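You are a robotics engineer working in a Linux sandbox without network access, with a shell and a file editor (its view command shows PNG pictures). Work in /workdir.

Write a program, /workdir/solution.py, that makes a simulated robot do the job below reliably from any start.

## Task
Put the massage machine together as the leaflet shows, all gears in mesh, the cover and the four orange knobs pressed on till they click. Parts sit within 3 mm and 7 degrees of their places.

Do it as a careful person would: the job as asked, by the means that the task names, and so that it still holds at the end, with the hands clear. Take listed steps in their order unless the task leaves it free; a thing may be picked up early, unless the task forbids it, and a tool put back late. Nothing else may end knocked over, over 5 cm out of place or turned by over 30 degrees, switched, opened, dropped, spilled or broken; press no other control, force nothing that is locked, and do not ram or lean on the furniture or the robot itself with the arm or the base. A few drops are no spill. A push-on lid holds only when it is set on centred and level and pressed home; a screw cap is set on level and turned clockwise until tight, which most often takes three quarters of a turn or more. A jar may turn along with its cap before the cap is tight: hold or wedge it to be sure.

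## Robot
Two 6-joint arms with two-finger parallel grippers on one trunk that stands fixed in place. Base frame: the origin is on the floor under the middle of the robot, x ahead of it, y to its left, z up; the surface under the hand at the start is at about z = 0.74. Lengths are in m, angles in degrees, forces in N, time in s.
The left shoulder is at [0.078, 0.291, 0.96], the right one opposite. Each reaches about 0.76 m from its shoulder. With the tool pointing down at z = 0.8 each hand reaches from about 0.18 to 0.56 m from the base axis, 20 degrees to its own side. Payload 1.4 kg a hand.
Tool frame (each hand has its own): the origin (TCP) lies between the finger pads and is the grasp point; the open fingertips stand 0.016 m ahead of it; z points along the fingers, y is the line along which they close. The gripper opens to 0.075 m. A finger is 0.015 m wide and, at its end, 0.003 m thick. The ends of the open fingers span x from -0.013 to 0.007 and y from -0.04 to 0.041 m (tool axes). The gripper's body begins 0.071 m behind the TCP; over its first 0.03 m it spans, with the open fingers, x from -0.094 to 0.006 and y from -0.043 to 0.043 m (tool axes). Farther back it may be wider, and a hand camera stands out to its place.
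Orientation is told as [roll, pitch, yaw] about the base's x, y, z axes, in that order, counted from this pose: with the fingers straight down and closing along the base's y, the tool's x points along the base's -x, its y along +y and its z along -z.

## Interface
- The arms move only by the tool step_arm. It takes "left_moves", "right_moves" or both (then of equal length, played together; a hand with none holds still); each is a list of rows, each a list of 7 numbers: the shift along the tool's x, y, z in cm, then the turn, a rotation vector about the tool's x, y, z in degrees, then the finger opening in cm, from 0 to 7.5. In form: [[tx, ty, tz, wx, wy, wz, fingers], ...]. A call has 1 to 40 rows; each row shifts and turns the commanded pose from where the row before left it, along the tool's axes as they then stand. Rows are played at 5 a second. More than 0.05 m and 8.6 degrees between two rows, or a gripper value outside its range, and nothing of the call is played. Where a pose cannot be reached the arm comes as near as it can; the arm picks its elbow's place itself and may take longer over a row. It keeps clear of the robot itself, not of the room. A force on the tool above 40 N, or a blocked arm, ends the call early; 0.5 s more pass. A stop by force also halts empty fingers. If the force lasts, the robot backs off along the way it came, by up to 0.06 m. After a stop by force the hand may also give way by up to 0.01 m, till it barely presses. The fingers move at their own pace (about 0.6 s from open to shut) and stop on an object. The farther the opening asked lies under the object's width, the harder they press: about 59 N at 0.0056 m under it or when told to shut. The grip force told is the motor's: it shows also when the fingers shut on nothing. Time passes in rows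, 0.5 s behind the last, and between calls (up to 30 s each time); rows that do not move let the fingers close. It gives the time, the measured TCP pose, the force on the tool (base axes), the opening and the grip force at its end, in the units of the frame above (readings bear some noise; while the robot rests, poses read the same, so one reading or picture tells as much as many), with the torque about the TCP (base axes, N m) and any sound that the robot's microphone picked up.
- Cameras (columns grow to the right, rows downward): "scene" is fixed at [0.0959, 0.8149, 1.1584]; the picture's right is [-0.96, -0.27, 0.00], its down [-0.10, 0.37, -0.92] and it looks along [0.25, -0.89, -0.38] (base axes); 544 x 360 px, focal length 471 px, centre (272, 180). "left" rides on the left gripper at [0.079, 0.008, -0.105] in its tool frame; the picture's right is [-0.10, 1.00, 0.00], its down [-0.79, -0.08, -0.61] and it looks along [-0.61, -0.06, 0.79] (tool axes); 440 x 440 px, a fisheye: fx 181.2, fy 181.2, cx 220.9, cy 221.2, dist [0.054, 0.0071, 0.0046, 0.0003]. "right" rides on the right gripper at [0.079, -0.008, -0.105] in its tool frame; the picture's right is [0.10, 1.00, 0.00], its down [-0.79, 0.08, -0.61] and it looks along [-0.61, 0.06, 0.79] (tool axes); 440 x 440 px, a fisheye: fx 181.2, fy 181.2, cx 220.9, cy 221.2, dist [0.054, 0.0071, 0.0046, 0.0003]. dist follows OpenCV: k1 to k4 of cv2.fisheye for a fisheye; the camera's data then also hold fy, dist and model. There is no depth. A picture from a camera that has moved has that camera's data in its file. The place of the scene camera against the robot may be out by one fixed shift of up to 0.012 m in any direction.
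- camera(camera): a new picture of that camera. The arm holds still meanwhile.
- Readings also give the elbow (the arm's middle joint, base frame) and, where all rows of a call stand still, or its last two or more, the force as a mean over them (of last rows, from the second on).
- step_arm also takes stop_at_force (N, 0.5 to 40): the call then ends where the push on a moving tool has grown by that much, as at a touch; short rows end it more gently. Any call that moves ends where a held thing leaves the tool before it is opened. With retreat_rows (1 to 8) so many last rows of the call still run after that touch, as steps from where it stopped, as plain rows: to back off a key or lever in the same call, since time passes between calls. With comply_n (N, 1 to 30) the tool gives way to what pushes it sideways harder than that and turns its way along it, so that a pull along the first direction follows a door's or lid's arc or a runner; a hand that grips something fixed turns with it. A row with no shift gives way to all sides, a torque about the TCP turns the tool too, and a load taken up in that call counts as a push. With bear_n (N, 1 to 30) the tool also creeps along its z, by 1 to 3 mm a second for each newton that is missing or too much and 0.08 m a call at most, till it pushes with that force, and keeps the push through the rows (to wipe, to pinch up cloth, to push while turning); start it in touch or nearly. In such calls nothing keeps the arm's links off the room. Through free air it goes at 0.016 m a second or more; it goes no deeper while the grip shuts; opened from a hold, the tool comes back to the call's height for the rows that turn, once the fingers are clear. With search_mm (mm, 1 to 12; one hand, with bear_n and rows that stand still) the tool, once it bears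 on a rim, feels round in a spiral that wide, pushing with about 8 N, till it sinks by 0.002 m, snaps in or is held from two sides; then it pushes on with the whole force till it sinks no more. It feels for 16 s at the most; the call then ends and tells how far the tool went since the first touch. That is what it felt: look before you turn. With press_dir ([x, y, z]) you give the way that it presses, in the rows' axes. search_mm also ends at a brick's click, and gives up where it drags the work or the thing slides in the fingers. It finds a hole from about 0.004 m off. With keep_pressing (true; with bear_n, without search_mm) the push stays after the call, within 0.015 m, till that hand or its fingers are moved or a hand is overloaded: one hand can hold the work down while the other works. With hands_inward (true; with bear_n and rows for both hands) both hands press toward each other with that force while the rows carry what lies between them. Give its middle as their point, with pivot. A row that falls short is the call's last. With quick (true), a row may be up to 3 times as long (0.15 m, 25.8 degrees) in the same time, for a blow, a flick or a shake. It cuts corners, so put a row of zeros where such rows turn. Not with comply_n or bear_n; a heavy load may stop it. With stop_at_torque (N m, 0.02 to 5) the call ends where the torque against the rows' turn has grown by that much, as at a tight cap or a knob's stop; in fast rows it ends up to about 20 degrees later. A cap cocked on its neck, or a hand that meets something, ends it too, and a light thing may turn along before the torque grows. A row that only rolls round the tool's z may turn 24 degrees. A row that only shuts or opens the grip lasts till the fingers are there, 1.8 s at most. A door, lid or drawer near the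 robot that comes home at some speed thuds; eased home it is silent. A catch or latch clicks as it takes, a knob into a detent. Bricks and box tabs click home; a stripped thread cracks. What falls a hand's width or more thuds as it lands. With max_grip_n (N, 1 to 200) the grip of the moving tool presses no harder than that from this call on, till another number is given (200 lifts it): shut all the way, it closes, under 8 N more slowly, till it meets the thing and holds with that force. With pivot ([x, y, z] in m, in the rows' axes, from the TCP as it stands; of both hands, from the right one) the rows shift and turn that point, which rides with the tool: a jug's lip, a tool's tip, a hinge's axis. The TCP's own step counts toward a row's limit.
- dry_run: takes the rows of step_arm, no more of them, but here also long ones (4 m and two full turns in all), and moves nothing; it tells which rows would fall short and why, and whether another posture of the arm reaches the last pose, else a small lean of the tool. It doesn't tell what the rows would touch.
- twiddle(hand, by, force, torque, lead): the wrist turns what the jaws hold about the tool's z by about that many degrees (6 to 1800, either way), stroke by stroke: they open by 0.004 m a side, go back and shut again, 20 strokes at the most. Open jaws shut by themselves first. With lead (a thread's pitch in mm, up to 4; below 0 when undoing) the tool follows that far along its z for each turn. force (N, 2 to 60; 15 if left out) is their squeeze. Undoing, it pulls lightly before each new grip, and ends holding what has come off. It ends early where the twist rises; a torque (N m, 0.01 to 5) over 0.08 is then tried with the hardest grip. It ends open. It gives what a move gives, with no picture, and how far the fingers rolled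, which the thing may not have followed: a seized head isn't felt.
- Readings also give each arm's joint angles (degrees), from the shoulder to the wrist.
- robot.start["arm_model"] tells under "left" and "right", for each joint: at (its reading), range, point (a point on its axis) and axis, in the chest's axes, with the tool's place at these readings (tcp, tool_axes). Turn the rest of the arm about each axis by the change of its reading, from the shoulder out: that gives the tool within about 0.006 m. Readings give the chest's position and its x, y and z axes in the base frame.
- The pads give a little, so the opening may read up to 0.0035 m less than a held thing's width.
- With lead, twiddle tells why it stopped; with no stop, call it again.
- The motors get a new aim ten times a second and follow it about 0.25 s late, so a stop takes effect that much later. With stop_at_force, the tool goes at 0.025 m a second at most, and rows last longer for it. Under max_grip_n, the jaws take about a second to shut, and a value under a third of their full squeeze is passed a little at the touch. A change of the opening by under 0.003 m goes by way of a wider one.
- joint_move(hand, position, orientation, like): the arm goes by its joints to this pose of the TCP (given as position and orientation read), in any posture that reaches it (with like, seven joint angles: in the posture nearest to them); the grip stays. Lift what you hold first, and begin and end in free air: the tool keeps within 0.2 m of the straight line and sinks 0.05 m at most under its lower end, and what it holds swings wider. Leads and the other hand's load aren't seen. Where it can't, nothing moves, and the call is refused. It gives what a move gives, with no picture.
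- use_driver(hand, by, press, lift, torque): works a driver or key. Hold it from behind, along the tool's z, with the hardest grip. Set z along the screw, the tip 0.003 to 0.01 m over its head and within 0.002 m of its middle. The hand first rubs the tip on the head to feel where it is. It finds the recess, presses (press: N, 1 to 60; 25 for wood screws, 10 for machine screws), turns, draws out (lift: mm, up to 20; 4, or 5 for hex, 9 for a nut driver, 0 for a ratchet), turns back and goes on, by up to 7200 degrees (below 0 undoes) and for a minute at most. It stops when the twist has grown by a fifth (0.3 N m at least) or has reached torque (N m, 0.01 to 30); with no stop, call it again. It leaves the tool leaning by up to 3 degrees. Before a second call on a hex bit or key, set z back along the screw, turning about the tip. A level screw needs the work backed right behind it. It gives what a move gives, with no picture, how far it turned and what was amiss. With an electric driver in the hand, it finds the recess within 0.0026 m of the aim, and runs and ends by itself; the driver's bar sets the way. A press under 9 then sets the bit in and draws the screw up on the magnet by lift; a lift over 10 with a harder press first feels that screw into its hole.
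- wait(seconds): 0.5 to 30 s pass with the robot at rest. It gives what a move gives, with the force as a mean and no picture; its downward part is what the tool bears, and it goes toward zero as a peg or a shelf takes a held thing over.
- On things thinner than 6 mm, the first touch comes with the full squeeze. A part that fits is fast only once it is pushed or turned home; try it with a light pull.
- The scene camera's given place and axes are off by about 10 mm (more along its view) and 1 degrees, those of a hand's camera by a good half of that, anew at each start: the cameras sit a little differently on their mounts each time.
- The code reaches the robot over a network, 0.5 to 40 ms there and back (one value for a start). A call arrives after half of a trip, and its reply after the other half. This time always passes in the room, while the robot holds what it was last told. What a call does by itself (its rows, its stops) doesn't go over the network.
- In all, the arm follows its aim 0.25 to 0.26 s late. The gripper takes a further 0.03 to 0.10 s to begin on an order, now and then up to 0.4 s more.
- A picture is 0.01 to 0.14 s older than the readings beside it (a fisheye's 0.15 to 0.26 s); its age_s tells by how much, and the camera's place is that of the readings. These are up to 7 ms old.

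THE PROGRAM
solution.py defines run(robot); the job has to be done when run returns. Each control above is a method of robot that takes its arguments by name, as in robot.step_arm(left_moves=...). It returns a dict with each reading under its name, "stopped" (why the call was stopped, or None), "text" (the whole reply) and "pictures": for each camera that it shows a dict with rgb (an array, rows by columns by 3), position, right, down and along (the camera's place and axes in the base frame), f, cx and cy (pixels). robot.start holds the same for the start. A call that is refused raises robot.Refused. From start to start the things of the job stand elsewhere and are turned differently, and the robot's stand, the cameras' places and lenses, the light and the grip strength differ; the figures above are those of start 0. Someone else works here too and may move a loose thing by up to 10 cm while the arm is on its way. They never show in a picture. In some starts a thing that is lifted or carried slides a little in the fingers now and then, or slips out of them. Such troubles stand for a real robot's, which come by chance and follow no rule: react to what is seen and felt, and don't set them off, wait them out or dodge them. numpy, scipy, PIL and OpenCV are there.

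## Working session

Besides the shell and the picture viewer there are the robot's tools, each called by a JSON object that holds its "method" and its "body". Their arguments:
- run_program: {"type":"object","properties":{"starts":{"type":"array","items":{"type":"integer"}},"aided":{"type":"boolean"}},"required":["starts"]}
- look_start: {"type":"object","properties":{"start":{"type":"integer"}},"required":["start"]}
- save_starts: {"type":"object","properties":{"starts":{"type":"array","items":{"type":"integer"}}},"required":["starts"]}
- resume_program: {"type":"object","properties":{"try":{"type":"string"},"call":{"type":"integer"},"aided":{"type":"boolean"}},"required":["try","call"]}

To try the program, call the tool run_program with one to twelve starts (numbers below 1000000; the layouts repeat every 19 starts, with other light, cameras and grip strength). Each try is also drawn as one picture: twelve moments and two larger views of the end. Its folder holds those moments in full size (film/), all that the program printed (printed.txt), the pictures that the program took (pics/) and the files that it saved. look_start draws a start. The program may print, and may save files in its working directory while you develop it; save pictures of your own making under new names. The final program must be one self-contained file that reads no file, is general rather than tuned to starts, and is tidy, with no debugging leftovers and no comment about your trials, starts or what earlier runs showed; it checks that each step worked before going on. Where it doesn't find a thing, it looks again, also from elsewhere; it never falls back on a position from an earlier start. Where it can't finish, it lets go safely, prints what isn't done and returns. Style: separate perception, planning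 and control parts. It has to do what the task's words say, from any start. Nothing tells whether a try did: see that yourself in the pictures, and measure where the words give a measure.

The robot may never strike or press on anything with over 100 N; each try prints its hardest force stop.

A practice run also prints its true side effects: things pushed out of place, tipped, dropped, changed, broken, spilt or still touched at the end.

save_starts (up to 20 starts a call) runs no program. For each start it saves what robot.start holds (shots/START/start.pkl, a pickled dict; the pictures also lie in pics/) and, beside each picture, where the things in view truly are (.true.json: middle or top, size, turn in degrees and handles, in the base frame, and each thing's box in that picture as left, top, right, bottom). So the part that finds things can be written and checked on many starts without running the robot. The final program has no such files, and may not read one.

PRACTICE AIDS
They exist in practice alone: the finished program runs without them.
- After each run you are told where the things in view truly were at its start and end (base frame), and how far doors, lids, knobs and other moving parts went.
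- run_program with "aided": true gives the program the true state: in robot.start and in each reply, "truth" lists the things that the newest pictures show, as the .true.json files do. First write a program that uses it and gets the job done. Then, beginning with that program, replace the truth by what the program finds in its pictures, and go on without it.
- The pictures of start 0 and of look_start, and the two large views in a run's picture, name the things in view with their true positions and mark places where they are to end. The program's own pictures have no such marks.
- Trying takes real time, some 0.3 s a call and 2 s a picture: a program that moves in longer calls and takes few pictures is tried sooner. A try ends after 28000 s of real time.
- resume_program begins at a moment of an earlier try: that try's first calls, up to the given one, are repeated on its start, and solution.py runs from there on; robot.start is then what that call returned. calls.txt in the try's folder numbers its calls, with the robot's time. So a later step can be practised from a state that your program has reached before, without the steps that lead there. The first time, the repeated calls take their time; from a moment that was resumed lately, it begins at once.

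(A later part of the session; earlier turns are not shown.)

View /workdir/tmp/a.png

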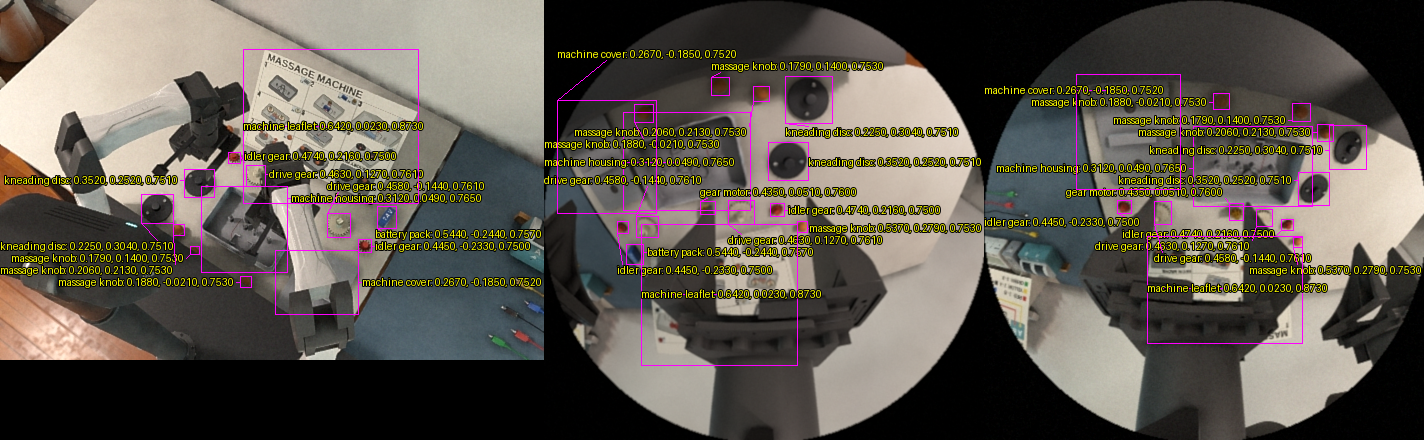

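View /workdir/tmp/b.png

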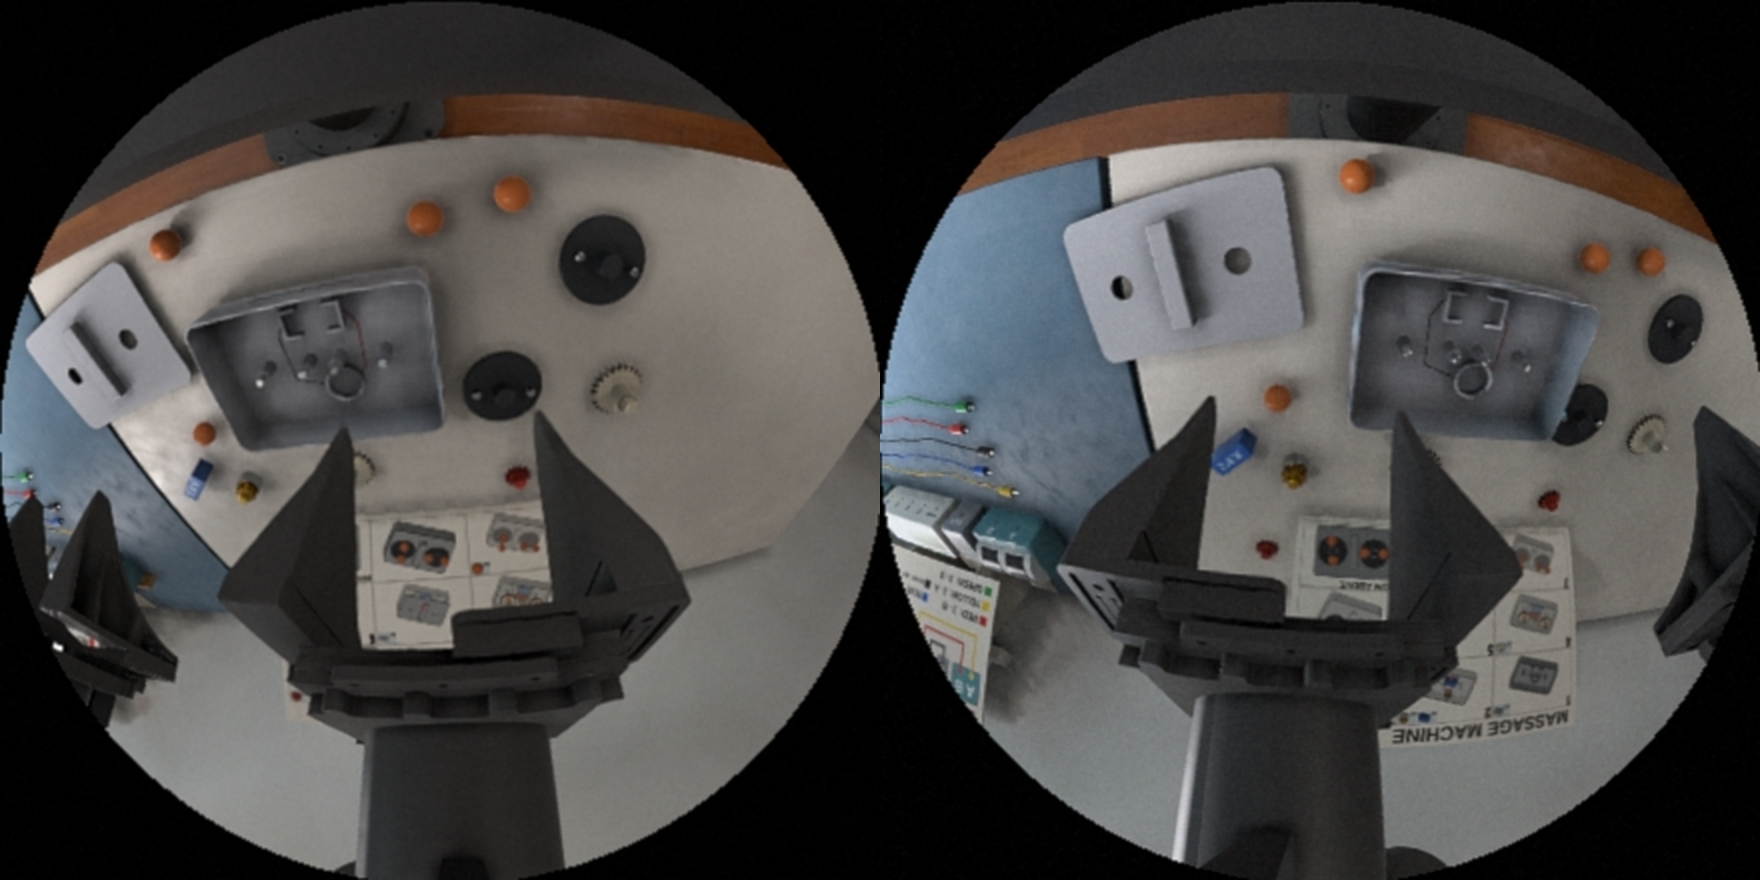

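```bash
cd /workdir; mkdir -p dev; cat > dev/base.py <<'E'
import numpy as np, pickle, os, time, json
from scipy.spatial.transform import Rotation as Rot
R0=np.diag([-1.,1.,-1.])
def rpy(r,p,y): return Rot.from_euler('xyz',[r,p,y],degrees=True).as_matrix()@R0
def torpy(R): return Rot.from_matrix(R@R0).as_euler('xyz',degrees=True)
class Rig:
    def __init__(s,robot):
        s.robot=robot; s.last=robot.start; s.log=[('start',{},robot.start)]
        s.cmd={h:s.pose(h) for h in('left','right')}
        s.grip={h:7.5 for h in('left','right')}
    def pose(s,h): return np.array(s.last[h+'_position']),rpy(*s.last[h+'_orientation'])
    def call(s,name,**k):
        r=getattr(s.robot,name)(**k)
        s.log.append((name,dict(k,cmd={h:(c[0].copy(),c[1].copy()) for h,c in s.cmd.items()}),r))
        if 'left_position' in r: s.last=r
        return r
    def rows(s,h,p,R,step=0.03,ang=6,n=None):
        p0,Ra=s.cmd[h]; p=np.array(p,float)
        rv=Rot.from_matrix(Ra.T@R).as_rotvec()
        n=n or max(1,int(np.ceil(max(np.linalg.norm(p-p0)/step,np.degrees(np.linalg.norm(rv))/ang))))
        out=[]
        for i in range(n):
            Ri=Ra@Rot.from_rotvec(rv*i/n).as_matrix()
            out.append([*map(float,Ri.T@(p-p0)/n*100),*map(float,np.degrees(rv)/n),s.grip[h]])
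        return out
    def go(s,h,p,R,step=0.03,ang=6,n=None,hold=0,show=True,**k):
        rows=s.rows(h,p,R,step,ang,n)+[[0,0,0,0,0,0,s.grip[h]]]*hold
        s.cmd[h]=(np.array(p,float),R)
        r=s.call('step_arm',**{h+'_moves':rows},**k)
        if show: s.show(h)
        return r
    def show(s,h):
        r=s.last
        print(h,'t',r['time'],'cmd',np.round(s.cmd[h][0],4),np.round(torpy(s.cmd[h][1]),1),'err mm',np.round((s.pose(h)[0]-s.cmd[h][0])*1e3,1),'ori',r[h+'_orientation'],'F',r[h+'_wrist_force'],'g',r[h+'_grip_width'],r['stopped'] or '')
    def pic(s,h):
        return s.call('camera',camera=h)
    def save(s,name='log.pkl'):
        pickle.dump(s.log,open(name,'wb'))
E
cat > dev/e1.py <<'E'
def run(robot):
    print(os.getcwd(), os.listdir('.'), os.path.exists('/workdir/dev/base.py'), os.cpu_count())
    print([a for a in dir(robot) if not a.startswith('_')])
    g=Rig(robot)
    print(robot.start.get('truth'))
    try:
        r=g.go('right',[0.3,-0.35,0.98],rpy(0,0,0))
        print(r['text']); print(r.keys(), r['pictures'].keys())
        r=g.go('left',[0.36,0.04,0.90],rpy(0,0,0))
        r=g.pic('left'); print(r['text']); print(r.keys())
        for i in range(3):
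            g.go('left',[0.36,0.04,0.90],rpy(0,0,0))
        for p,o in [([0.37,0.04,0.83],(0,0,0)),([0.39,0.04,0.83],(0,20,0)),([0.36,0.04,0.83],(0,0,-45)),([0.36,0.04,0.83],(0,0,-90)),([0.36,0.04,0.83],(0,0,45)),([0.36,0.04,0.93],(0,0,0)),
                    ([0.55,0.09,0.93],(0,-10,0)),([0.60,0.09,0.93],(0,-25,0)),([0.60,0.22,0.93],(0,-25,0)),([0.60,-0.03,0.93],(0,-25,0)),([0.55,-0.03,0.86],(0,-15,0)),([0.55,0.10,0.86],(0,-15,0)),([0.55,0.22,0.86],(0,-15,0)),([0.4,0.22,0.95],(0,0,0))]:
            g.go('left',p,rpy(*o),hold=2)
            g.pic('left')
    finally:
        g.save()
E
cat dev/base.py dev/e1.py > solution.py
```

```text
(no output)
```

{"method": "run_program", "body": {"starts": [0], "aided": true}}

```text
start 0: the program ran to its end; ended at 38 s after 34 calls; force stops 0; side effects: none; picture: runs/003_start0/film.png
truly, at the start (base frame, m): machine housing middle [0.361, 0.04, 0.765], turned -90.0 degrees; gear motor middle [0.522, -0.121, 0.76], turned 42.0 degrees; battery pack middle [0.498, -0.191, 0.757], turned 132.0 degrees; idler gear middle [0.561, 0.234, 0.75], turned -72.0 degrees; drive gear middle [0.439, 0.347, 0.761], turned -103.0 degrees; kneading disc middle [0.424, 0.213, 0.751], turned -93.0 degrees; idler gear middle [0.688, -0.163, 0.75], turned -63.0 degrees; drive gear middle [0.517, 0.023, 0.761], turned -70.0 degrees; kneading disc middle [0.294, 0.31, 0.751], turned 76.0 degrees; massage knob middle [0.233, 0.223, 0.753], turned 96.0 degrees; massage knob middle [0.247, 0.153, 0.753], turned 87.0 degrees; massage knob middle [0.216, -0.078, 0.753], turned 108.0 degrees; massage knob middle [0.428, -0.14, 0.753], turned 3.0 degrees; machine cover middle [0.303, -0.236, 0.752], turned 100.0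 degrees; machine leaflet middle [0.71, 0.09, 0.873], turned -92.0 degrees
truly, at the end (base frame, m): machine housing middle [0.361, 0.04, 0.765], turned -90.0 degrees; gear motor middle [0.522, -0.121, 0.76], turned 42.0 degrees; battery pack middle [0.498, -0.191, 0.757], turned 132.0 degrees; idler gear middle [0.561, 0.234, 0.75], turned -72.0 degrees; drive gear middle [0.439, 0.347, 0.761], turned -103.0 degrees; kneading disc middle [0.424, 0.213, 0.751], turned -93.0 degrees; drive gear middle [0.517, 0.023, 0.761], turned -70.0 degrees; kneading disc middle [0.294, 0.31, 0.751], turned 76.0 degrees; massage knob middle [0.233, 0.223, 0.753], turned 96.0 degrees; massage knob middle [0.247, 0.153, 0.753], turned 87.0 degrees; massage knob middle [0.216, -0.078, 0.753], turned 108.0 degrees; massage knob middle [0.428, -0.14, 0.753], turned 3.0 degrees; machine cover middle [0.303, -0.236, 0.752], turned 100.0 degrees; green plug middle [0.459, -0.624, 0.748], turned 1.0 degrees; machine leaflet middle [0.71, 0.09, 0.873], turned -92.0 degrees; black plug middle [0.543, -0.626, 0.748], turned 1.0 degrees
ue', 'right_grip_width', 'right_finger_force', 'right_joint angles', 'right_elbow', "right joints allow a turn about the tool's z of", 'chest position', 'chest axes', 'truth', 'pictures']) dict_keys([])
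left t 3.9 cmd [0.36 0.04 0.9 ] [0. 0. 0.] err mm [0.2 3.9 2.6] ori [0.0, -0.6, -0.1] F [-8.9, 7.7, -2.7] g 0.0749 
taken
dict_keys(['stopped', 'text', 'taken', 'truth', 'pictures'])
left t 4.7 cmd [0.36 0.04 0.9 ] [0. 0. 0.] err mm [0.5 3.7 2.7] ori [-0.1, -0.6, -0.1] F [-4.8, 5.0, -1.1] g 0.0749 
left t 5.4 cmd [0.36 0.04 0.9 ] [0. 0. 0.] err mm [0.5 3.7 2.7] ori [-0.1, -0.7, -0.1] F [-5.8, 4.9, -1.6] g 0.0749 
left t 6.2 cmd [0.36 0.04 0.9 ] [0. 0. 0.] err mm [0.5 3.6 2.7] ori [-0.1, -0.7, -0.1] F [-4.4, 4.9, -1.0] g 0.0749 
left t 7.7 cmd [0.37 0.04 0.83] [0. 0. 0.] err mm [ 1.4 -1.9  7.6] ori [-0.3, -0.9, 0.1] F [-0.8, 0.0, 1.2] g 0.0749 
left t 9.5 cmd [0.39 0.04 0.83] [ 0. 20.  0.] err mm [-2.  -0.5  2.5] ori [0.1, 17.1, 0.1] F [-8.7, 5.0, -0.7] g 0.0749 
left t 12.2 cmd [0.36 0.04 0.83] [  0.   0. -45.] err mm [-4.7  2.1 -7.1] ori [0.3, -0.2, -44.2] F [4.0, -3.1, -1.0] g 0.0749 
left t 14.8 cmd [0.36 0.04 0.83] [  0.   0. -90.] err mm [-3.6  2.8 -7. ] ori [0.8, 0.3, -89.0] F [3.0, -1.9, -1.2] g 0.0749 
left t 20.4 cmd [0.36 0.04 0.83] [ 0.  0. 45.] err mm [-4.8  1.2 -6.5] ori [-0.3, -0.8, 44.3] F [4.7, -3.5, -1.5] g 0.0749 
left t 23.0 cmd [0.36 0.04 0.93] [0. 0. 0.] err mm [-4.6  1.6 -2.4] ori [-0.2, -1.8, 0.8] F [-3.1, 4.2, -2.4] g 0.0749 
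left t 24.8 cmd [0.55 0.09 0.93] [  0. -10.   0.] err mm [-63.3 -16.2   7.9] ori [-1.3, -9.6, 0.5] F [-6.6, 3.5, -1.4] g 0.0749 
left t 26.3 cmd [0.6  0.09 0.93] [  0. -25.   0.] err mm [-64.  -15.9  -8.5] ori [-0.2, -22.8, 0.2] F [9.9, -3.9, 2.1] g 0.0749 
left t 28.3 cmd [0.6  0.22 0.93] [  0. -25.   0.] err mm [-62.6 -13.5  -7.7] ori [0.6, -23.2, 0.3] F [7.6, -1.9, 1.1] g 0.0749 
left t 30.3 cmd [ 0.6  -0.03  0.93] [  0. -25.   0.] err mm [-61.8  67.5   6.7] ori [-1.1, -25.0, 0.2] F [-1.6, 1.5, 0.8] g 0.0749 
left t 31.9 cmd [ 0.55 -0.03  0.86] [  0. -15.   0.] err mm [-63.3  71.5  -6.6] ori [0.6, -13.6, -0.3] F [10.2, -5.8, 0.3] g 0.0749 
left t 33.9 cmd [0.55 0.1  0.86] [  0. -15.   0.] err mm [-64.5  66.8  -6.2] ori [0.5, -13.4, 0.2] F [6.2, -2.8, 0.0] g 0.0749 
left t 35.6 cmd [0.55 0.22 0.86] [  0. -15.   0.] err mm [-64.6  66.9  -7.3] ori [0.2, -13.3, 0.2] F [6.9, -1.1, -0.2] g 0.0749 
left t 37.8 cmd [0.4  0.22 0.95] [0. 0. 0.] err mm [-58.3  69.   -1.8] ori [0.1, 0.2, 0.1] F [4.0, 0.6, 0.6] g 0.0749
```

```bash
cd /workdir; ls runs/003_start0 runs/003_start0/pics | head -80; cut -c1-900 runs/003_start0/printed.txt | head -40; head -30 runs/003_start0/calls.txt | cut -c1-200
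```

```text
runs/003_start0:
calls.txt
film
film.png
log.pkl
pics
printed.txt
solution.py

runs/003_start0/pics:
000_left.json
000_left.png
000_right.json
000_right.png
000_scene.json
000_scene.png
003_left.json
003_left.png
009_left.json
009_left.png
011_left.json
011_left.png
014_left.json
014_left.png
016_left.json
016_left.png
019_left.json
019_left.png
021_left.json
021_left.png
023_left.json
023_left.png
026_left.json
026_left.png
028_left.json
028_left.png
030_left.json
030_left.png
033_left.json
033_left.png
035_left.json
035_left.png
037_left.json
037_left.png
040_left.json
040_left.png
/workdir/runs/003_start0 ['.link', 'solution.py', 'printed.txt', 'pics'] True 2
['Refused', 'start']
[{'name': 'machine housing', 'centre': [0.361, 0.04, 0.765], 'size': [0.22, 0.15, 0.05], 'yaw': -90.0, 'tilt': 0, 'foot_top_z': [0.74, 0.79]}, {'name': 'gear motor', 'centre': [0.522, -0.121, 0.76], 'size': [0.032, 0.032, 0.04], 'yaw': 42.0, 'tilt': 0, 'foot_top_z': [0.74, 0.78]}, {'name': 'battery pack', 'centre': [0.498, -0.191, 0.757], 'size': [0.052, 0.022, 0.034], 'yaw': 132.0, 'tilt': 0, 'foot_top_z': [0.74, 0.774]}, {'name': 'idler gear', 'centre': [0.561, 0.234, 0.75], 'size': [0.034, 0.034, 0.021], 'yaw': -72.0, 'tilt': 0, 'foot_top_z': [0.74, 0.761]}, {'name': 'drive gear', 'centre': [0.439, 0.347, 0.761], 'size': [0.064, 0.064, 0.042], 'yaw': -103.0, 'tilt': 0, 'foot_top_z': [0.74, 0.782]}, {'name': 'kneading disc', 'centre': [0.424, 0.213, 0.751], 'size': [0.086, 0.086, 0.022], 'yaw': -93.0, 'tilt': 0, 'foot_top_z': [0.74, 0.762]}, {'name': 'idler gear', 'centre': [0.688, -0.
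right t 2.4 cmd [ 0.3  -0.35  0.98] [0. 0. 0.] err mm [-0.8  0.6 -2.6] ori [-0.5, 0.2, 0.0] F [-1.4, 1.6, -2.6] g 0.0749 
time: 2.4
left_position: [0.3013, 0.15, 0.9638]
left_orientation: [0.3, -0.8, 0.0]
left_wrist_force: [1.4, 0.6, -0.6]
left_torque: [-0.02, 0.02, -0.02]
left_grip_width: 0.0749
left_finger_force: 0.1
left_joint angles: [28.1, 10.5, 0.0, 96.6, 72.3, 90.7, 28.1]
left_elbow: [0.12, 0.268, 1.2199]
right_position: [0.2992, -0.3494, 0.9774]
right_orientation: [-0.5, 0.2, 0.0]
right_wrist_force: [-1.4, 1.6, -2.6]
right_torque: [-0.11, -0.09, -0.08]
right_grip_width: 0.0749
right_finger_force: 0.0
right_joint angles: [-9.6, 3.5, 0.0, 101.7, 75.0, 90.5, -9.6]
right_elbow: [0.0961, -0.306, 1.2239]
right joints allow a turn about the tool's z of: [130.0, -110.0]
chest position: [0.0001, 0.0001, 0.9601]
chest axes: [[1.0, 0.0, 0.0], [0.0, 1.0, 0.0], [0.0, 0.0, 1.0]]
dict_keys(['stopped', 'text', 'time', 'left_position', 'left_orientation', 'left_wrist_force', 'left_torque', 'left_grip_width', 'left_finger_force', 'left_joint angles', 'left_elbow', 'right_position', 'right_orientation', 'right_wrist_force', 'right_torque', 'right_grip_width', 'right_finger_force', 'right_joint angles', 'right_elbow', "right joints allow a turn about the tool's z of", 'chest position', 'chest axes', 'truth', 'pictures']) dict_keys([])
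left t 3.9 cmd [0.36 0.04 0.9 ] [0. 0. 0.] err mm [0.2 3.9 2.6] ori [0.0, -0.6, -0.1] F [-8.9, 7.7, -2.7] g 0.0749 
taken
dict_keys(['stopped', 'text', 'taken', 'truth', 'pictures'])
left t 4.7 cmd [0.36 0.04 0.9 ] [0. 0. 0.] err mm [0.5 3.7 2.7] ori [-0.1, -0.6, -0.1] F [-4.8, 5.0, -1.1] g 0.0749 
left t 5.4 cmd [0.36 0.04 0.9 ] [0. 0. 0.] err mm [0.5 3.7 2.7] ori [-0.1, -0.7, -0.1] F [-5.8, 4.9, -1.6] g 0.0749 
left t 6.2 cmd [0.36 0.04 0.9 ] [0. 0. 0.] err mm [0.5 3.6 2.7] ori [-0.1, -0.7, -0.1] F [-4.4, 4.9, -1.0] g 0.0749 
left t 7.7 cmd [0.37 0.04 0.83] [0. 0. 0.] err mm [ 1.4 -1.9  7.6] ori [-0.3, -0.9, 0.1] F [-0.8, 0.0, 1.2] g 0.0749 
left t 9.5 cmd [0.39 0.04 0.83] [ 0. 20.  0.] err mm [-2.  -0.5  2.5] ori [0.1, 17.1, 0.1] F [-8.7, 5.0, -0.7] g 0.0749 
left t 12.2 cmd [0.36 0.04 0.83] [  0.   0. -45.] err mm [-4.7  2.1 -7.1] ori [0.3, -0.2, -44.2] F [4.0, -3.1, -1.0] g 0.0749 
left t 14.8 cmd [0.36 0.04 0.83] [  0.   0. -90.] err mm [-3.6  2.8 -7. ] ori [0.8, 0.3, -89.0] F [3.0, -1.9, -1.2] g 0.0749 
left t 20.4 cmd [0.36 0.04 0.83] [ 0.  0. 45.] err mm [-4.8  1.2 -6.5] ori [-0.3, -0.8, 44.3] F [4.7, -3.5, -1.5] g 0.0749 
left t 23.0 cmd [0.36 0.04 0.93] [0. 0. 0.] err mm [-4.6  1.6 -2.4] ori [-0.2, -1.8, 0.8] F [-3.1, 4.2, -2.4] g 0.0749 
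left t 24.8 cmd [0.55 0.09 0.93] [  0. -10.   0.] err mm [-63.3 -16.2   7.9] ori [-1.3, -9.6, 0.5] F [-6.6, 3.5, -1.4] g 0.0749 
left t 26.3 cmd [0.6  0.09 0.93] [  0. -25.   0.] err mm [-64.  -15.9  -8.5] ori [-0.2, -22.8, 0.2] F [9.9, -3.9, 2.1] g 0.0749 
left t 28.3 cmd [0.6  0.22 0.93] [  0. -25.   0.] err mm [-62.6 -13.5  -7.7] ori [0.6, -23.2, 0.3] F [7.6, -1.9, 1.1] g 0.0749 
1 2.4 s step_arm
2 3.9 s step_arm
3 3.9 s camera
4 4.7 s step_arm
5 5.4 s step_arm
6 6.2 s step_arm
7 7.7 s step_arm
8 7.7 s camera
9 9.5 s step_arm
10 9.5 s camera
11 12.2 s step_arm
12 12.3 s camera
13 14.8 s step_arm
14 14.8 s camera
15 20.4 s step_arm
16 20.4 s camera
17 23.0 s step_arm
18 23.0 s camera
19 24.8 s step_arm
20 24.8 s camera
21 26.3 s step_arm
22 26.4 s camera
23 28.3 s step_arm
24 28.3 s camera
25 30.3 s step_arm
26 30.3 s camera
27 31.9 s step_arm
28 31.9 s camera
29 33.9 s step_arm
30 33.9 s camera
```

```bash
cd /workdir; python3 -c "
import pickle
L=pickle.load(open('runs/003_start0/log.pkl','rb'))
for i in [19,21,25]:
    print(L[i][1]['left_moves']); print(L[i][2]['text']); print([k for k in L[i][2].keys()])
print(L[3][2]['pictures'].keys(), L[3][2]['taken'])
"
python3 -c "
from PIL import Image
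im=Image.new('RGB',(880*2,880))
im.paste(Image.open('runs/003_start0/pics/009_left.png').resize((880,880),Image.LANCZOS),(0,0))
im.paste(Image.open('runs/003_start0/pics/026_left.png').resize((880,880),Image.LANCZOS),(880,0))
im.save('tmp/b.png')
"
```

```text
[[-2.7142857142857153, 0.7142857142857143, 0.0, 0.0, -1.4285714285714284, 0.0, 7.5], [-2.713442065430788, 0.7142857142857143, 0.0676690204319121, 0.0, -1.4285714285714284, 0.0, 7.5], [-2.7109116433085045, 0.7142857142857141, 0.13529597536474944, 0.0, -1.4285714285714284, 0.0, 7.5], [-2.7066960209203472, 0.7142857142857144, 0.2028388254488659, 0.0, -1.4285714285714284, 0.0, 7.5], [-2.7007978188489474, 0.7142857142857141, 0.27025558361721663, 0.0, -1.4285714285714284, 0.0, 7.5], [-2.693220703629039, 0.7142857142857141, 0.33750434118603123, 0.0, -1.4285714285714284, 0.0, 7.5], [-2.683969385468207, 0.7142857142857141, 0.4045432939067592, 0.0, -1.4285714285714284, 0.0, 7.5], [0, 0, 0, 0, 0, 0, 7.5], [0, 0, 0, 0, 0, 0, 7.5]]
time: 24.8
left_position: [0.4867, 0.0738, 0.9379]
left_orientation: [-1.3, -9.6, 0.5]
left_wrist_force: [-6.6, 3.5, -1.4]
left_torque: [-0.07, 0.02, 0.06]
left_grip_width: 0.0749
left_finger_force: 0.1
left_joint angles: [26.7, 58.7, 0.0, 25.3, 86.8, 93.2, 26.8]
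left_elbow: [0.2789, 0.1899, 1.0971]
left hand out of reach, approached as far as the arm can: row 6 (row 6: joint 4 at its end (1 is at the shoulder); short by 0.029 m and 1.0 degrees)
right_position: [0.2998, -0.3501, 0.9782]
right_orientation: [-0.5, 0.0, -0.1]
right_wrist_force: [1.0, 2.0, -1.7]
right_torque: [-0.08, -0.05, -0.03]
right_grip_width: 0.0749
right_finger_force: 0.1
right_joint angles: [-9.7, 3.4, 0.0, 101.5, 75.0, 90.5, -9.6]
right_elbow: [0.0952, -0.3059, 1.2238]
left joints allow a turn about the tool's z of: [0.0, -90.0]
chest position: [0.0001, 0.0001, 0.9601]
chest axes: [[1.0, 0.0, 0.0], [0.0, 1.0, 0.0], [0.0, 0.0, 1.0]]
['stopped', 'text', 'time', 'left_position', 'left_orientation', 'left_wrist_force', 'left_torque', 'left_grip_width', 'left_finger_force', 'left_joint angles', 'left_elbow', 'left hand out of reach, approached as far as the arm can', 'right_position', 'right_orientation', 'right_wrist_force', 'right_torque', 'right_grip_width', 'right_finger_force', 'right_joint angles', 'right_elbow', "left joints allow a turn about the tool's z of", 'chest position', 'chest axes', 'truth', 'pictures']
[[-1.6413462550203446, 0.0, 0.28941362944488347, 0.0, -5.000000000000001, 0.0, 7.5], [-1.6098763771484452, 0.0, 0.4313650751708674, 0.0, -5.000000000000001, 0.0, 7.5], [-1.5661543679765122, 0.0, 0.5700335722094472, 0.0, -5.000000000000001, 0.0, 7.5], [0, 0, 0, 0, 0, 0, 7.5], [0, 0, 0, 0, 0, 0, 7.5]]
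time: 26.3
left_position: [0.536, 0.0741, 0.9215]
left_orientation: [-0.2, -22.8, 0.2]
left_wrist_force: [9.9, -3.9, 2.1]
left_mean force: [13.53, -7.49, 2.85]
left_torque: [-0.07, 0.07, 0.01]
left_grip_width: 0.0749
left_finger_force: 0.0
left_joint angles: [26.5, 52.7, 0.0, 41.7, 64.9, 99.8, 24.9]
left_elbow: [0.2659, 0.1969, 1.1201]
right_position: [0.2998, -0.3502, 0.9782]
right_orientation: [-0.5, 0.0, -0.1]
right_wrist_force: [0.7, 0.6, -0.7]
right_mean force: [0.29, 0.7, -1.11]
right_torque: [-0.07, -0.04, -0.05]
right_grip_width: 0.0749
right_finger_force: 0.1
right_joint angles: [-9.8, 3.4, 0.0, 101.5, 75.0, 90.5, -9.6]
right_elbow: [0.0952, -0.3059, 1.2238]
left joints allow a turn about the tool's z of: [140.0, -90.0]
chest position: [0.0001, 0.0001, 0.9601]
chest axes: [[1.0, 0.0, 0.0], [0.0, 1.0, 0.0], [0.0, 0.0, 1.0]]
['stopped', 'text', 'time', 'left_position', 'left_orientation', 'left_wrist_force', 'left_mean force', 'left_torque', 'left_grip_width', 'left_finger_force', 'left_joint angles', 'left_elbow', 'right_position', 'right_orientation', 'right_wrist_force', 'right_mean force', 'right_torque', 'right_grip_width', 'right_finger_force', 'right_joint angles', 'right_elbow', "left joints allow a turn about the tool's z of", 'chest position', 'chest axes', 'truth', 'pictures']
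[[0.0, -2.7777777777777777, 0.0, 0.0, 0.0, 0.0, 7.5], [0.0, -2.7777777777777777, 0.0, 0.0, 0.0, 0.0, 7.5], [0.0, -2.7777777777777777, 0.0, 0.0, 0.0, 0.0, 7.5], [0.0, -2.7777777777777777, 0.0, 0.0, 0.0, 0.0, 7.5], [0.0, -2.7777777777777777, 0.0, 0.0, 0.0, 0.0, 7.5], [0.0, -2.7777777777777777, 0.0, 0.0, 0.0, 0.0, 7.5], [0.0, -2.7777777777777777, 0.0, 0.0, 0.0, 0.0, 7.5], [0.0, -2.7777777777777777, 0.0, 0.0, 0.0, 0.0, 7.5], [0.0, -2.7777777777777777, 0.0, 0.0, 0.0, 0.0, 7.5], [0, 0, 0, 0, 0, 0, 7.5], [0, 0, 0, 0, 0, 0, 7.5]]
time: 30.3
left_position: [0.5382, 0.0375, 0.9367]
left_orientation: [-1.1, -25.0, 0.2]
left_wrist_force: [-1.6, 1.5, 0.8]
left_torque: [-0.06, -0.06, -0.04]
left_grip_width: 0.0749
left_finger_force: 0.1
left_joint angles: [30.1, 64.1, 0.0, 16.5, 77.0, 101.3, 27.8]
left_elbow: [0.2829, 0.171, 1.075]
left hand out of reach, approached as far as the arm can: row 7 (row 7: the arm can't take that pose from this posture; short by 0.025 m and 0.0 degrees)
right_position: [0.2998, -0.3502, 0.9783]
right_orientation: [-0.5, 0.0, -0.1]
right_wrist_force: [0.3, 0.6, -0.8]
right_torque: [-0.08, -0.04, -0.04]
right_grip_width: 0.0749
right_finger_force: 0.0
right_joint angles: [-9.8, 3.4, 0.0, 101.5, 75.0, 90.5, -9.7]
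right_elbow: [0.0952, -0.3059, 1.2238]
left joints allow a turn about the tool's z of: [0.0, -10.0]
chest position: [0.0001, 0.0001, 0.9601]
chest axes: [[1.0, 0.0, 0.0], [0.0, 1.0, 0.0], [0.0, 0.0, 1.0]]
['stopped', 'text', 'time', 'left_position', 'left_orientation', 'left_wrist_force', 'left_torque', 'left_grip_width', 'left_finger_force', 'left_joint angles', 'left_elbow', 'left hand out of reach, approached as far as the arm can', 'right_position', 'right_orientation', 'right_wrist_force', 'right_torque', 'right_grip_width', 'right_finger_force', 'right_joint angles', 'right_elbow', "left joints allow a turn about the tool's z of", 'chest position', 'chest axes', 'truth', 'pictures']
dict_keys(['left']) 
```

View /workdir/tmp/b.png

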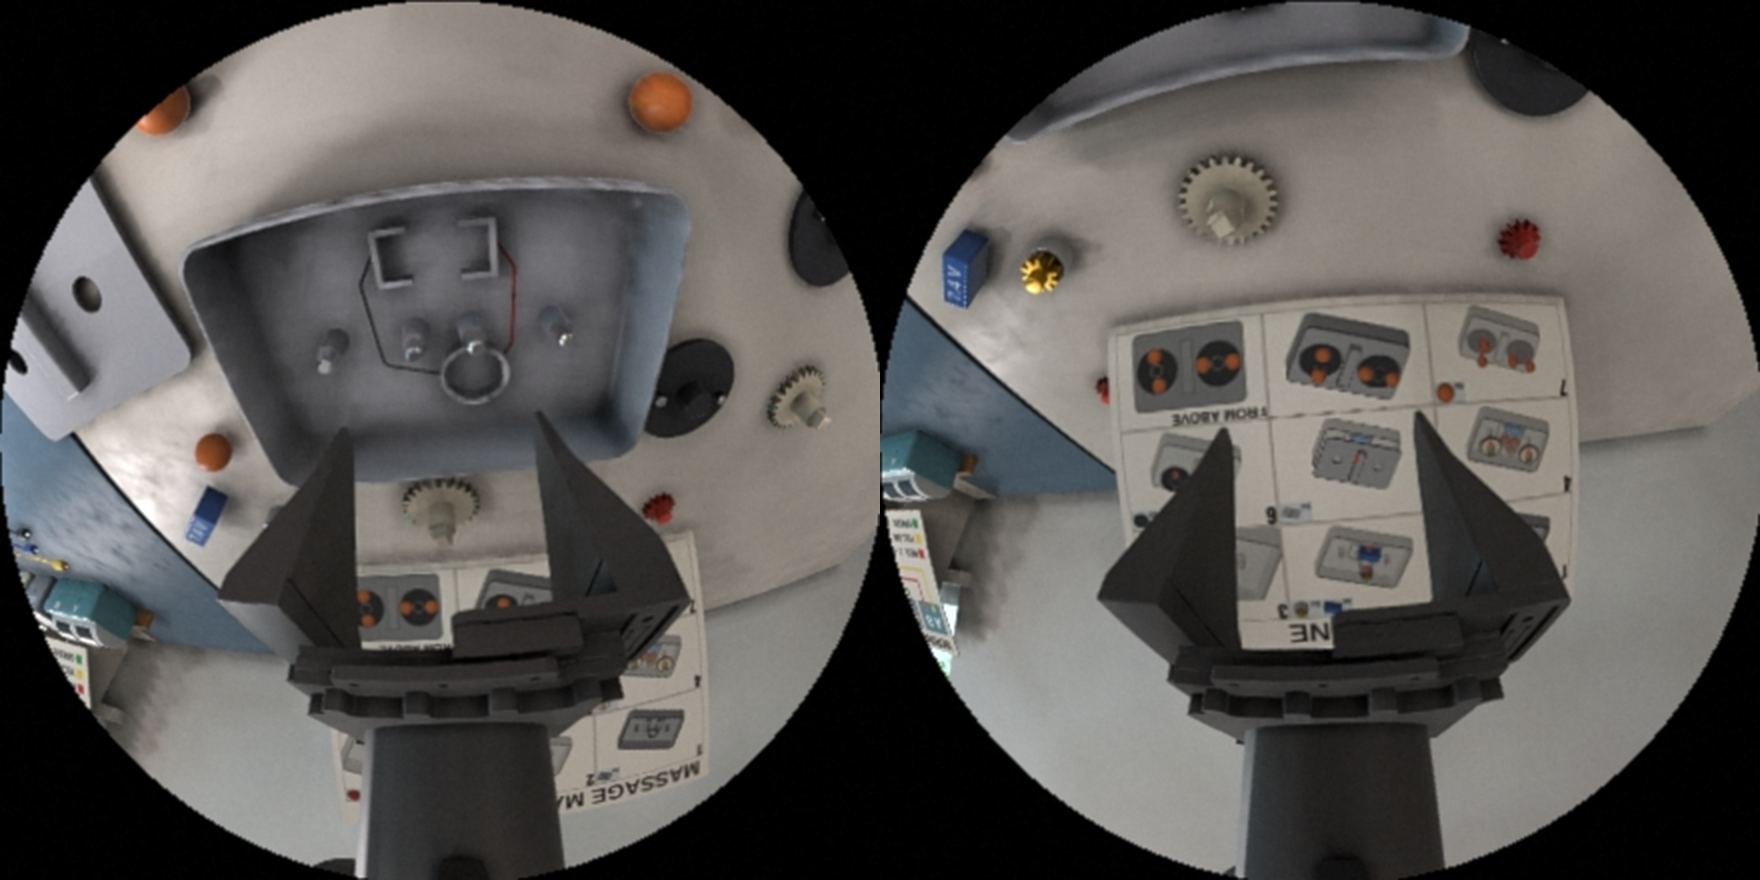

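```bash
cd /workdir; cat > tmp/k.py <<'E'
import pickle,numpy as np,sys
sys.path.insert(0,'dev')
from base import *
np.set_printoptions(precision=4,suppress=True,linewidth=160)
def fk(m,q):
    R=np.eye(3);p=np.zeros(3);pts=[];ax=[]
    for i in range(7):
        if i==2: continue
        a=np.array(m['axis'][i]);a/=np.linalg.norm(a);c=np.array(m['point'][i])
        pts.append(R@c+p);ax.append(R@a)
        Ri=Rot.from_rotvec(a*np.radians(q[i]-m['at'][i])).as_matrix()
        p=p+R@(c-Ri@c);R=R@Ri
    return R@np.array(m['tcp'])+p,R@np.array(m['tool_axes']).T,np.array(pts),np.array(ax)
for s in [0,1,7,16]:
  st=pickle.load(open(f'shots/{s}/start.pkl','rb'))
  for h in ['left','right']:
    m=st['arm_model'][h]
    p,R,pts,ax=fk(m,[0,0,0,90,90,90,0])
    print(s,h,p,R.ravel());
    if s<2: print(np.c_[pts,ax])
    c=st['pictures'][h]; Rt=rpy(*st[h+'_orientation']); Rc=np.c_[c['right'],c['down'],c['along']]
    print('  cam',Rt.T@(c['position']-st[h+'_position']),Rot.from_matrix(Rt.T@Rc).as_rotvec(degrees=True),c['f'],c['fy'],c['cx'],c['cy'],c['dist'])
L=pickle.load(open('runs/003_start0/log.pkl','rb'))
m=L[0][2]['arm_model']['left']
for n,k,r in L:
    if 'left_position' in r:
        p,R,_,_=fk(m,r['left_joint angles'])
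        print((p+[0,0,.96]-r['left_position'])*1e3,Rot.from_matrix(R@rpy(*r['left_orientation']).T).as_rotvec(degrees=True),r['left_joint angles'])
E
python3 tmp/k.py
```

```text
0 left [0.281  0.3    0.0837] [-1.      0.0001 -0.0001 -0.      1.      0.0001  0.0001  0.0001 -1.    ]
[[ 0.06    0.3    -0.0409  0.      0.     -1.    ]
 [ 0.08    0.3     0.      0.0001  1.      0.    ]
 [ 0.0801  0.3     0.2641  0.0001  1.     -0.    ]
 [ 0.3251  0.3     0.324   0.0001  1.     -0.    ]
 [ 0.3645  0.3001  0.25    1.      0.     -0.0001]
 [ 0.325   0.3     0.2147  0.0001 -0.0001  1.    ]]
  cam [ 0.0794  0.0072 -0.1054] [-28.3845 -31.3057  91.8035] 181.2 181.2 220.9 221.2 [0.054  0.0071 0.0046 0.0003]
0 right [ 0.281  -0.3     0.0837] [-1.     -0.     -0.     -0.0001  1.      0.0001  0.      0.     -1.    ]
[[ 0.06   -0.3    -0.0409  0.      0.      1.    ]
 [ 0.08   -0.3     0.      0.      1.      0.    ]
 [ 0.0801 -0.3     0.264   0.      1.      0.    ]
 [ 0.325  -0.3     0.324   0.      1.      0.    ]
 [ 0.3646 -0.3     0.2499 -1.     -0.      0.    ]
 [ 0.325  -0.3     0.2147 -0.      0.0001 -1.    ]]
  cam [ 0.0798 -0.0082 -0.1057] [-30.4393 -27.695   81.1766] 181.2 181.2 220.9 221.2 [0.054  0.0071 0.0046 0.0003]
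1 left [0.281  0.3    0.0837] [-1.      0.0001  0.0002  0.0001  1.     -0.     -0.0001  0.     -1.    ]
[[ 0.06    0.3    -0.0409  0.      0.     -1.    ]
 [ 0.08    0.2999 -0.      0.      1.      0.    ]
 [ 0.08    0.3     0.264   0.      1.      0.    ]
 [ 0.325   0.3     0.324   0.      1.      0.    ]
 [ 0.3645  0.3     0.2501  1.     -0.0001  0.0001]
 [ 0.3251  0.3     0.2148 -0.0002  0.      1.    ]]
  cam [ 0.0783  0.0078 -0.1048] [-28.5008 -31.4163  91.8362] 181.2 181.2 220.9 221.2 [0.054  0.0071 0.0046 0.0003]
1 right [ 0.2809 -0.3     0.0837] [-1.      0.0002 -0.      0.0001  1.     -0.     -0.     -0.     -1.    ]
[[ 0.06   -0.3    -0.0409  0.      0.      1.    ]
 [ 0.08   -0.3     0.      0.0001  1.      0.    ]
 [ 0.08   -0.3     0.264   0.0001  1.      0.    ]
 [ 0.325  -0.3     0.324   0.0001  1.      0.    ]
 [ 0.3644 -0.3     0.25   -1.      0.0001  0.    ]
 [ 0.3249 -0.3001  0.2147 -0.     -0.     -1.    ]]
  cam [ 0.0787 -0.0081 -0.1051] [-30.5998 -27.7406  81.1297] 181.2 181.2 220.9 221.2 [0.054  0.0071 0.0046 0.0003]
7 left [0.281  0.3    0.0837] [-1.      0.0002 -0.      0.0001  1.     -0.     -0.0001 -0.     -1.    ]
  cam [ 0.0802  0.0074 -0.1054] [-28.5011 -31.3743  91.7847] 181.2 181.2 220.9 221.2 [0.054  0.0071 0.0046 0.0003]
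7 right [ 0.281  -0.3     0.0837] [-1.     -0.0001 -0.     -0.0001  1.     -0.0001  0.0001 -0.     -1.    ]
  cam [ 0.08   -0.0079 -0.1051] [-30.6372 -27.7521  81.0977] 181.2 181.2 220.9 221.2 [0.054  0.0071 0.0046 0.0003]
16 left [0.2809 0.3    0.0837] [-1.     -0.0001 -0.      0.      1.      0.0001  0.0001  0.0001 -1.    ]
  cam [ 0.0758  0.0068 -0.101 ] [-28.4082 -31.3473  91.7411] 181.2 181.2 220.9 221.2 [0.054  0.0071 0.0046 0.0003]
16 right [ 0.281  -0.3     0.0837] [-1.     -0.0001  0.      0.      1.     -0.     -0.0001 -0.     -1.    ]
  cam [ 0.0792 -0.0084 -0.1048] [-30.5443 -27.7554  81.1002] 181.2 181.2 220.9 221.2 [0.054  0.0071 0.0046 0.0003]
[0.2872 0.0677 0.1351] [ 0.0415 -0.0552  0.0011] [28.1, 10.5, 0.0, 96.6, 72.3, 90.7, 28.1]
[ 0.0872 -0.0323  0.1351] [ 0.0415 -0.0552  0.0011] [28.1, 10.5, 0.0, 96.6, 72.3, 90.7, 28.1]
[-0.2958  0.037  -0.4558] [0.0088 0.1027 0.0006] [36.8, 36.4, 0.0, 74.1, 69.1, 90.3, 36.7]
[-0.179  -0.0749  0.0386] [-0.011  -0.0577  0.0016] [36.8, 36.3, 0.0, 74.1, 69.0, 90.3, 36.7]
[-0.179  -0.0749  0.0386] [-0.0108  0.0423  0.0015] [36.8, 36.3, 0.0, 74.1, 69.0, 90.3, 36.7]
[ 0.1981 -0.257   0.419 ] [-0.0707 -0.0377  0.0015] [36.8, 36.3, 0.0, 74.0, 69.0, 90.3, 36.7]
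[-0.2124  0.1264 -0.338 ] [0.0113 0.0013 0.0043] [36.5, 42.2, 0.0, 79.4, 57.5, 90.3, 36.6]
[-0.1622 -0.0457  0.287 ] [-0.0085  0.0358 -0.0336] [31.9, 65.7, 0.0, 42.2, 86.8, 81.1, 30.8]
[-0.0205 -0.3957  0.2461] [ 0.0233  0.0059 -0.0005] [41.6, 42.9, 0.0, 81.7, 55.2, 90.3, -2.6]
[ 0.0795 -0.0771 -0.2741] [0.0377 0.0142 0.0039] [45.7, 40.1, 0.0, 86.8, 52.8, 90.8, -43.3]
[-0.3871 -0.0681 -0.0223] [ 0.0849 -0.0039  0.0049] [35.3, 34.8, 0.0, 95.4, 49.4, 90.8, 79.6]
[ 0.0537 -0.2018  0.2019] [-0.0783 -0.0119 -0.0861] [37.6, 34.0, 0.0, 71.9, 72.5, 90.9, 38.3]
[-0.1516 -0.0788  0.0748] [-0.024  -0.0416 -0.0354] [26.7, 58.7, 0.0, 25.3, 86.8, 93.2, 26.8]
[-0.1116 -0.1075 -0.2029] [-0.0621 -0.0042  0.0211] [26.5, 52.7, 0.0, 41.7, 64.9, 99.8, 24.9]
[ 0.0083 -0.0783  0.0369] [-0.0312  0.0308 -0.0698] [11.9, 37.8, 0.0, 67.7, 51.9, 95.3, 11.2]
[-0.1934 -0.1534 -0.0743] [ 0.0021  0.0702 -0.0126] [30.1, 64.1, 0.0, 16.5, 77.0, 101.3, 27.8]
[-0.0654 -0.1207  0.0735] [ 0.0628  0.0007 -0.0152] [31.2, 55.1, 0.0, 51.6, 61.9, 97.5, 30.2]
[-0.3879  0.1653 -0.3009] [ 0.0368  0.0486 -0.0576] [17.4, 40.1, 0.0, 78.4, 48.9, 94.5, 17.1]
[ 0.0014 -0.0385  0.0642] [-0.0674 -0.0066  0.0387] [1.8, 35.5, 0.0, 86.3, 44.9, 90.6, 2.0]
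[ 0.4287 -0.4339 -0.121 ] [-0.0883  0.006  -0.0002] [2.0, 12.4, 0.0, 98.1, 69.7, 90.0, 2.1]
```

```bash
cd /workdir; cat >> dev/base.py <<'E'
SIDE={'left':1,'right':-1}
def Rx(a): c,s=np.cos(a),np.sin(a); return np.array([[1,0,0],[0,c,-s],[0,s,c]])
def Ry(a): c,s=np.cos(a),np.sin(a); return np.array([[c,0,s],[0,1,0],[-s,0,c]])
def Rz(a): c,s=np.cos(a),np.sin(a); return np.array([[c,-s,0],[s,c,0],[0,0,1]])
FORE=np.hypot(.245,.06); FA=np.arctan2(.06,.245)
def fk(h,t):
    "t: azimuth, shoulder, elbow(0 = level), wrist pitch (0 = down), side, roll in rad"
    A=Rz(t[0]); p=np.array([.06,.3*SIDE[h],.96])+A@[.02,0,0]
    A=A@Ry(t[1]); p=p+A@[0,0,.264]
    A=A@Ry(t[2]); p=p+A@[.245,0,.06]
    A=A@Ry(t[3]); p=p+A@[0,0,-.074]
    R=A@Rx(t[4])@Rz(t[5])@R0
    return p+R@[.044,0,.1663],R
def ik(h,p,R):
    w=np.array(p)-R@[.044,0,.1663]-[.06,.3*SIDE[h],.96]
    az=np.arctan2(w[1],w[0]); M=Rz(-az)@R@R0
    b=np.arctan2(M[0,2],M[2,2]); side=-np.arcsin(M[1,2]); roll=np.arctan2(M[1,0],M[1,1])
    r=np.hypot(w[0],w[1])-.02+.074*np.sin(b); z=w[2]+.074*np.cos(b)
    d=np.hypot(r,z); c=(d*d-.264**2-FORE**2)/(2*.264*FORE)
    if abs(c)>1: return None
    bend=np.arccos(c); sh=np.arctan2(r,z)-np.arctan2(FORE*np.sin(bend),.264+FORE*c)
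    el=bend-np.pi/2+FA
    return np.array([az,sh,el,b-sh-el,side,roll])
def joints(h,r):
    q=r[h+'_joint angles']; s=SIDE[h]
    return np.radians([-s*q[0],q[1],q[3]-90,q[4]-90,s*(q[5]-90),s*q[6]])
LO=np.radians([-140,-88,-88,-178,-88,-118]);HI=np.radians([140,118,85,-2,88,118])
def ok(h,p,R,m=2):
    t=ik(h,p,R)
    return t is not None and np.all(t>LO+np.radians(m)) and np.all(t<HI-np.radians(m)) and t[2]>np.radians(-65)
def jrows(s,h,t1,n=None,step=.03,ang=6):
    "rows that follow a straight line in joint space"
    t0=ik(h,*s.cmd[h])
    if n is None:
        P=[fk(h,t0+(t1-t0)*u) for u in np.linspace(0,1,21)]
        n=max(1,int(np.ceil(20*max(max(np.linalg.norm(a[0]-b[0])/step,np.degrees(Rot.from_matrix(a[1].T@b[1]).magnitude())/ang) for a,b in zip(P,P[1:])))))
    return path_rows(s,h,[fk(h,t0+(t1-t0)*(i+1)/n) for i in range(n)])
def path_rows(s,h,P):
    out=[];p0,Ra=s.cmd[h]
    for p,R in P:
        out.append([*map(float,Ra.T@(p-p0)*100),*map(float,Rot.from_matrix(Ra.T@R).as_rotvec(degrees=True)),s.grip[h]]); p0,Ra=p,R
    s.cmd[h]=(p0,Ra)
    return out
def jgo(s,h,t1,n=None,hold=0,show=False,**k):
    rows=jrows(s,h,t1,n)+[[0,0,0,0,0,0,s.grip[h]]]*hold
    for i in range(0,len(rows),40): r=s.call('step_arm',**{h+'_moves':rows[i:i+40]},**k)
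    if 'reach' in r['text'] or r['stopped']: print('!!',r['stopped'],[l for l in r['text'].split('\n') if 'reach' in l])
    if show: s.show(h)
    return r
def pgo(s,h,p,R,**k):
    if not ok(h,p,R): print('unreachable',p,torpy(R)); return None
    return jgo(s,h,ik(h,p,R),**k)
Rig.jgo=jgo;Rig.pgo=pgo
E
cat > dev/e2.py <<'E'
def run(robot):
    g=Rig(robot)
    try:
        g.pgo('right',[0.25,-0.40,0.95],rpy(0,0,0))
        c=np.array([0.642,0.023,0.873]); A=Rz(np.radians(6))
        up=A@np.array([0.153,0,0.265]); up/=np.linalg.norm(up); lf=A@np.array([0,1.,0]); nn=np.cross(up,lf)
        R=A@rpy(0,-55,0)
        for h,us in (('left',[0.14,0.0]),('right',[-0.14,0.0])):
            for u in us:
                for v in [0.17,0.08,0.0]:
                    p=c+u*lf+v*up+nn*0.06
                    if g.pgo(h,p,R,hold=2,show=True): g.pic(h)
                g.pgo(h,c+u*lf+0.12*up+nn*0.1,R)
            g.pgo(h,[0.25,0.40*SIDE[h],0.95],rpy(0,0,0))
        # friction tests
        h='left'
        t=ik(h,[0.36,0.05,0.86],rpy(0,0,0))
        g.jgo(h,t,hold=3)
        np.set_printoptions(precision=2,suppress=True,linewidth=200)
        for j in range(6):
            print('joint',j)
            d=0
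            for st in [1,1,1,1,1,1,-1,-1,-1,-1,-1,-1,-1,-1,-1,1,1,1]:
                d+=st*(0.4 if j<3 else 0.8)
                tt=t.copy();tt[j]+=np.radians(d)
                r=g.jgo(h,tt,n=1,hold=1)
                print(round(d,1),np.degrees(joints(h,r)-t),r[h+'_wrist_force'])
    finally:
        g.save()
E
cat dev/base.py dev/e2.py > solution.py; python3 -c "
exec(open('dev/base.py').read())
import pickle
L=pickle.load(open('runs/003_start0/log.pkl','rb'))
for h in SIDE:
  r=L[9][2]; t=joints(h,r); print(fk(h,t)[0],r[h+'_position'],torpy(fk(h,t)[1]),r[h+'_orientation'],ik(h,*fk(h,t))-t)
"
```

```text
[0.38785644 0.03940371 0.83289748] [0.388, 0.0395, 0.8325] [ 0.08362232 17.13314864  0.06288343] [0.1, 17.1, 0.1] [ 0.00000000e+00 -4.44089210e-16  3.33066907e-16  1.94289029e-16
 -2.77555756e-17  1.11022302e-16]
[ 0.29959539 -0.34943812  0.97745879] [0.2994, -0.3496, 0.9777] [-4.76322033e-01  1.81983048e-01 -3.20117622e-04] [-0.5, 0.1, 0.0] [ 0.00000000e+00 -3.60822483e-16  1.66533454e-16  2.22044605e-16
  3.46944695e-18  0.00000000e+00]
```

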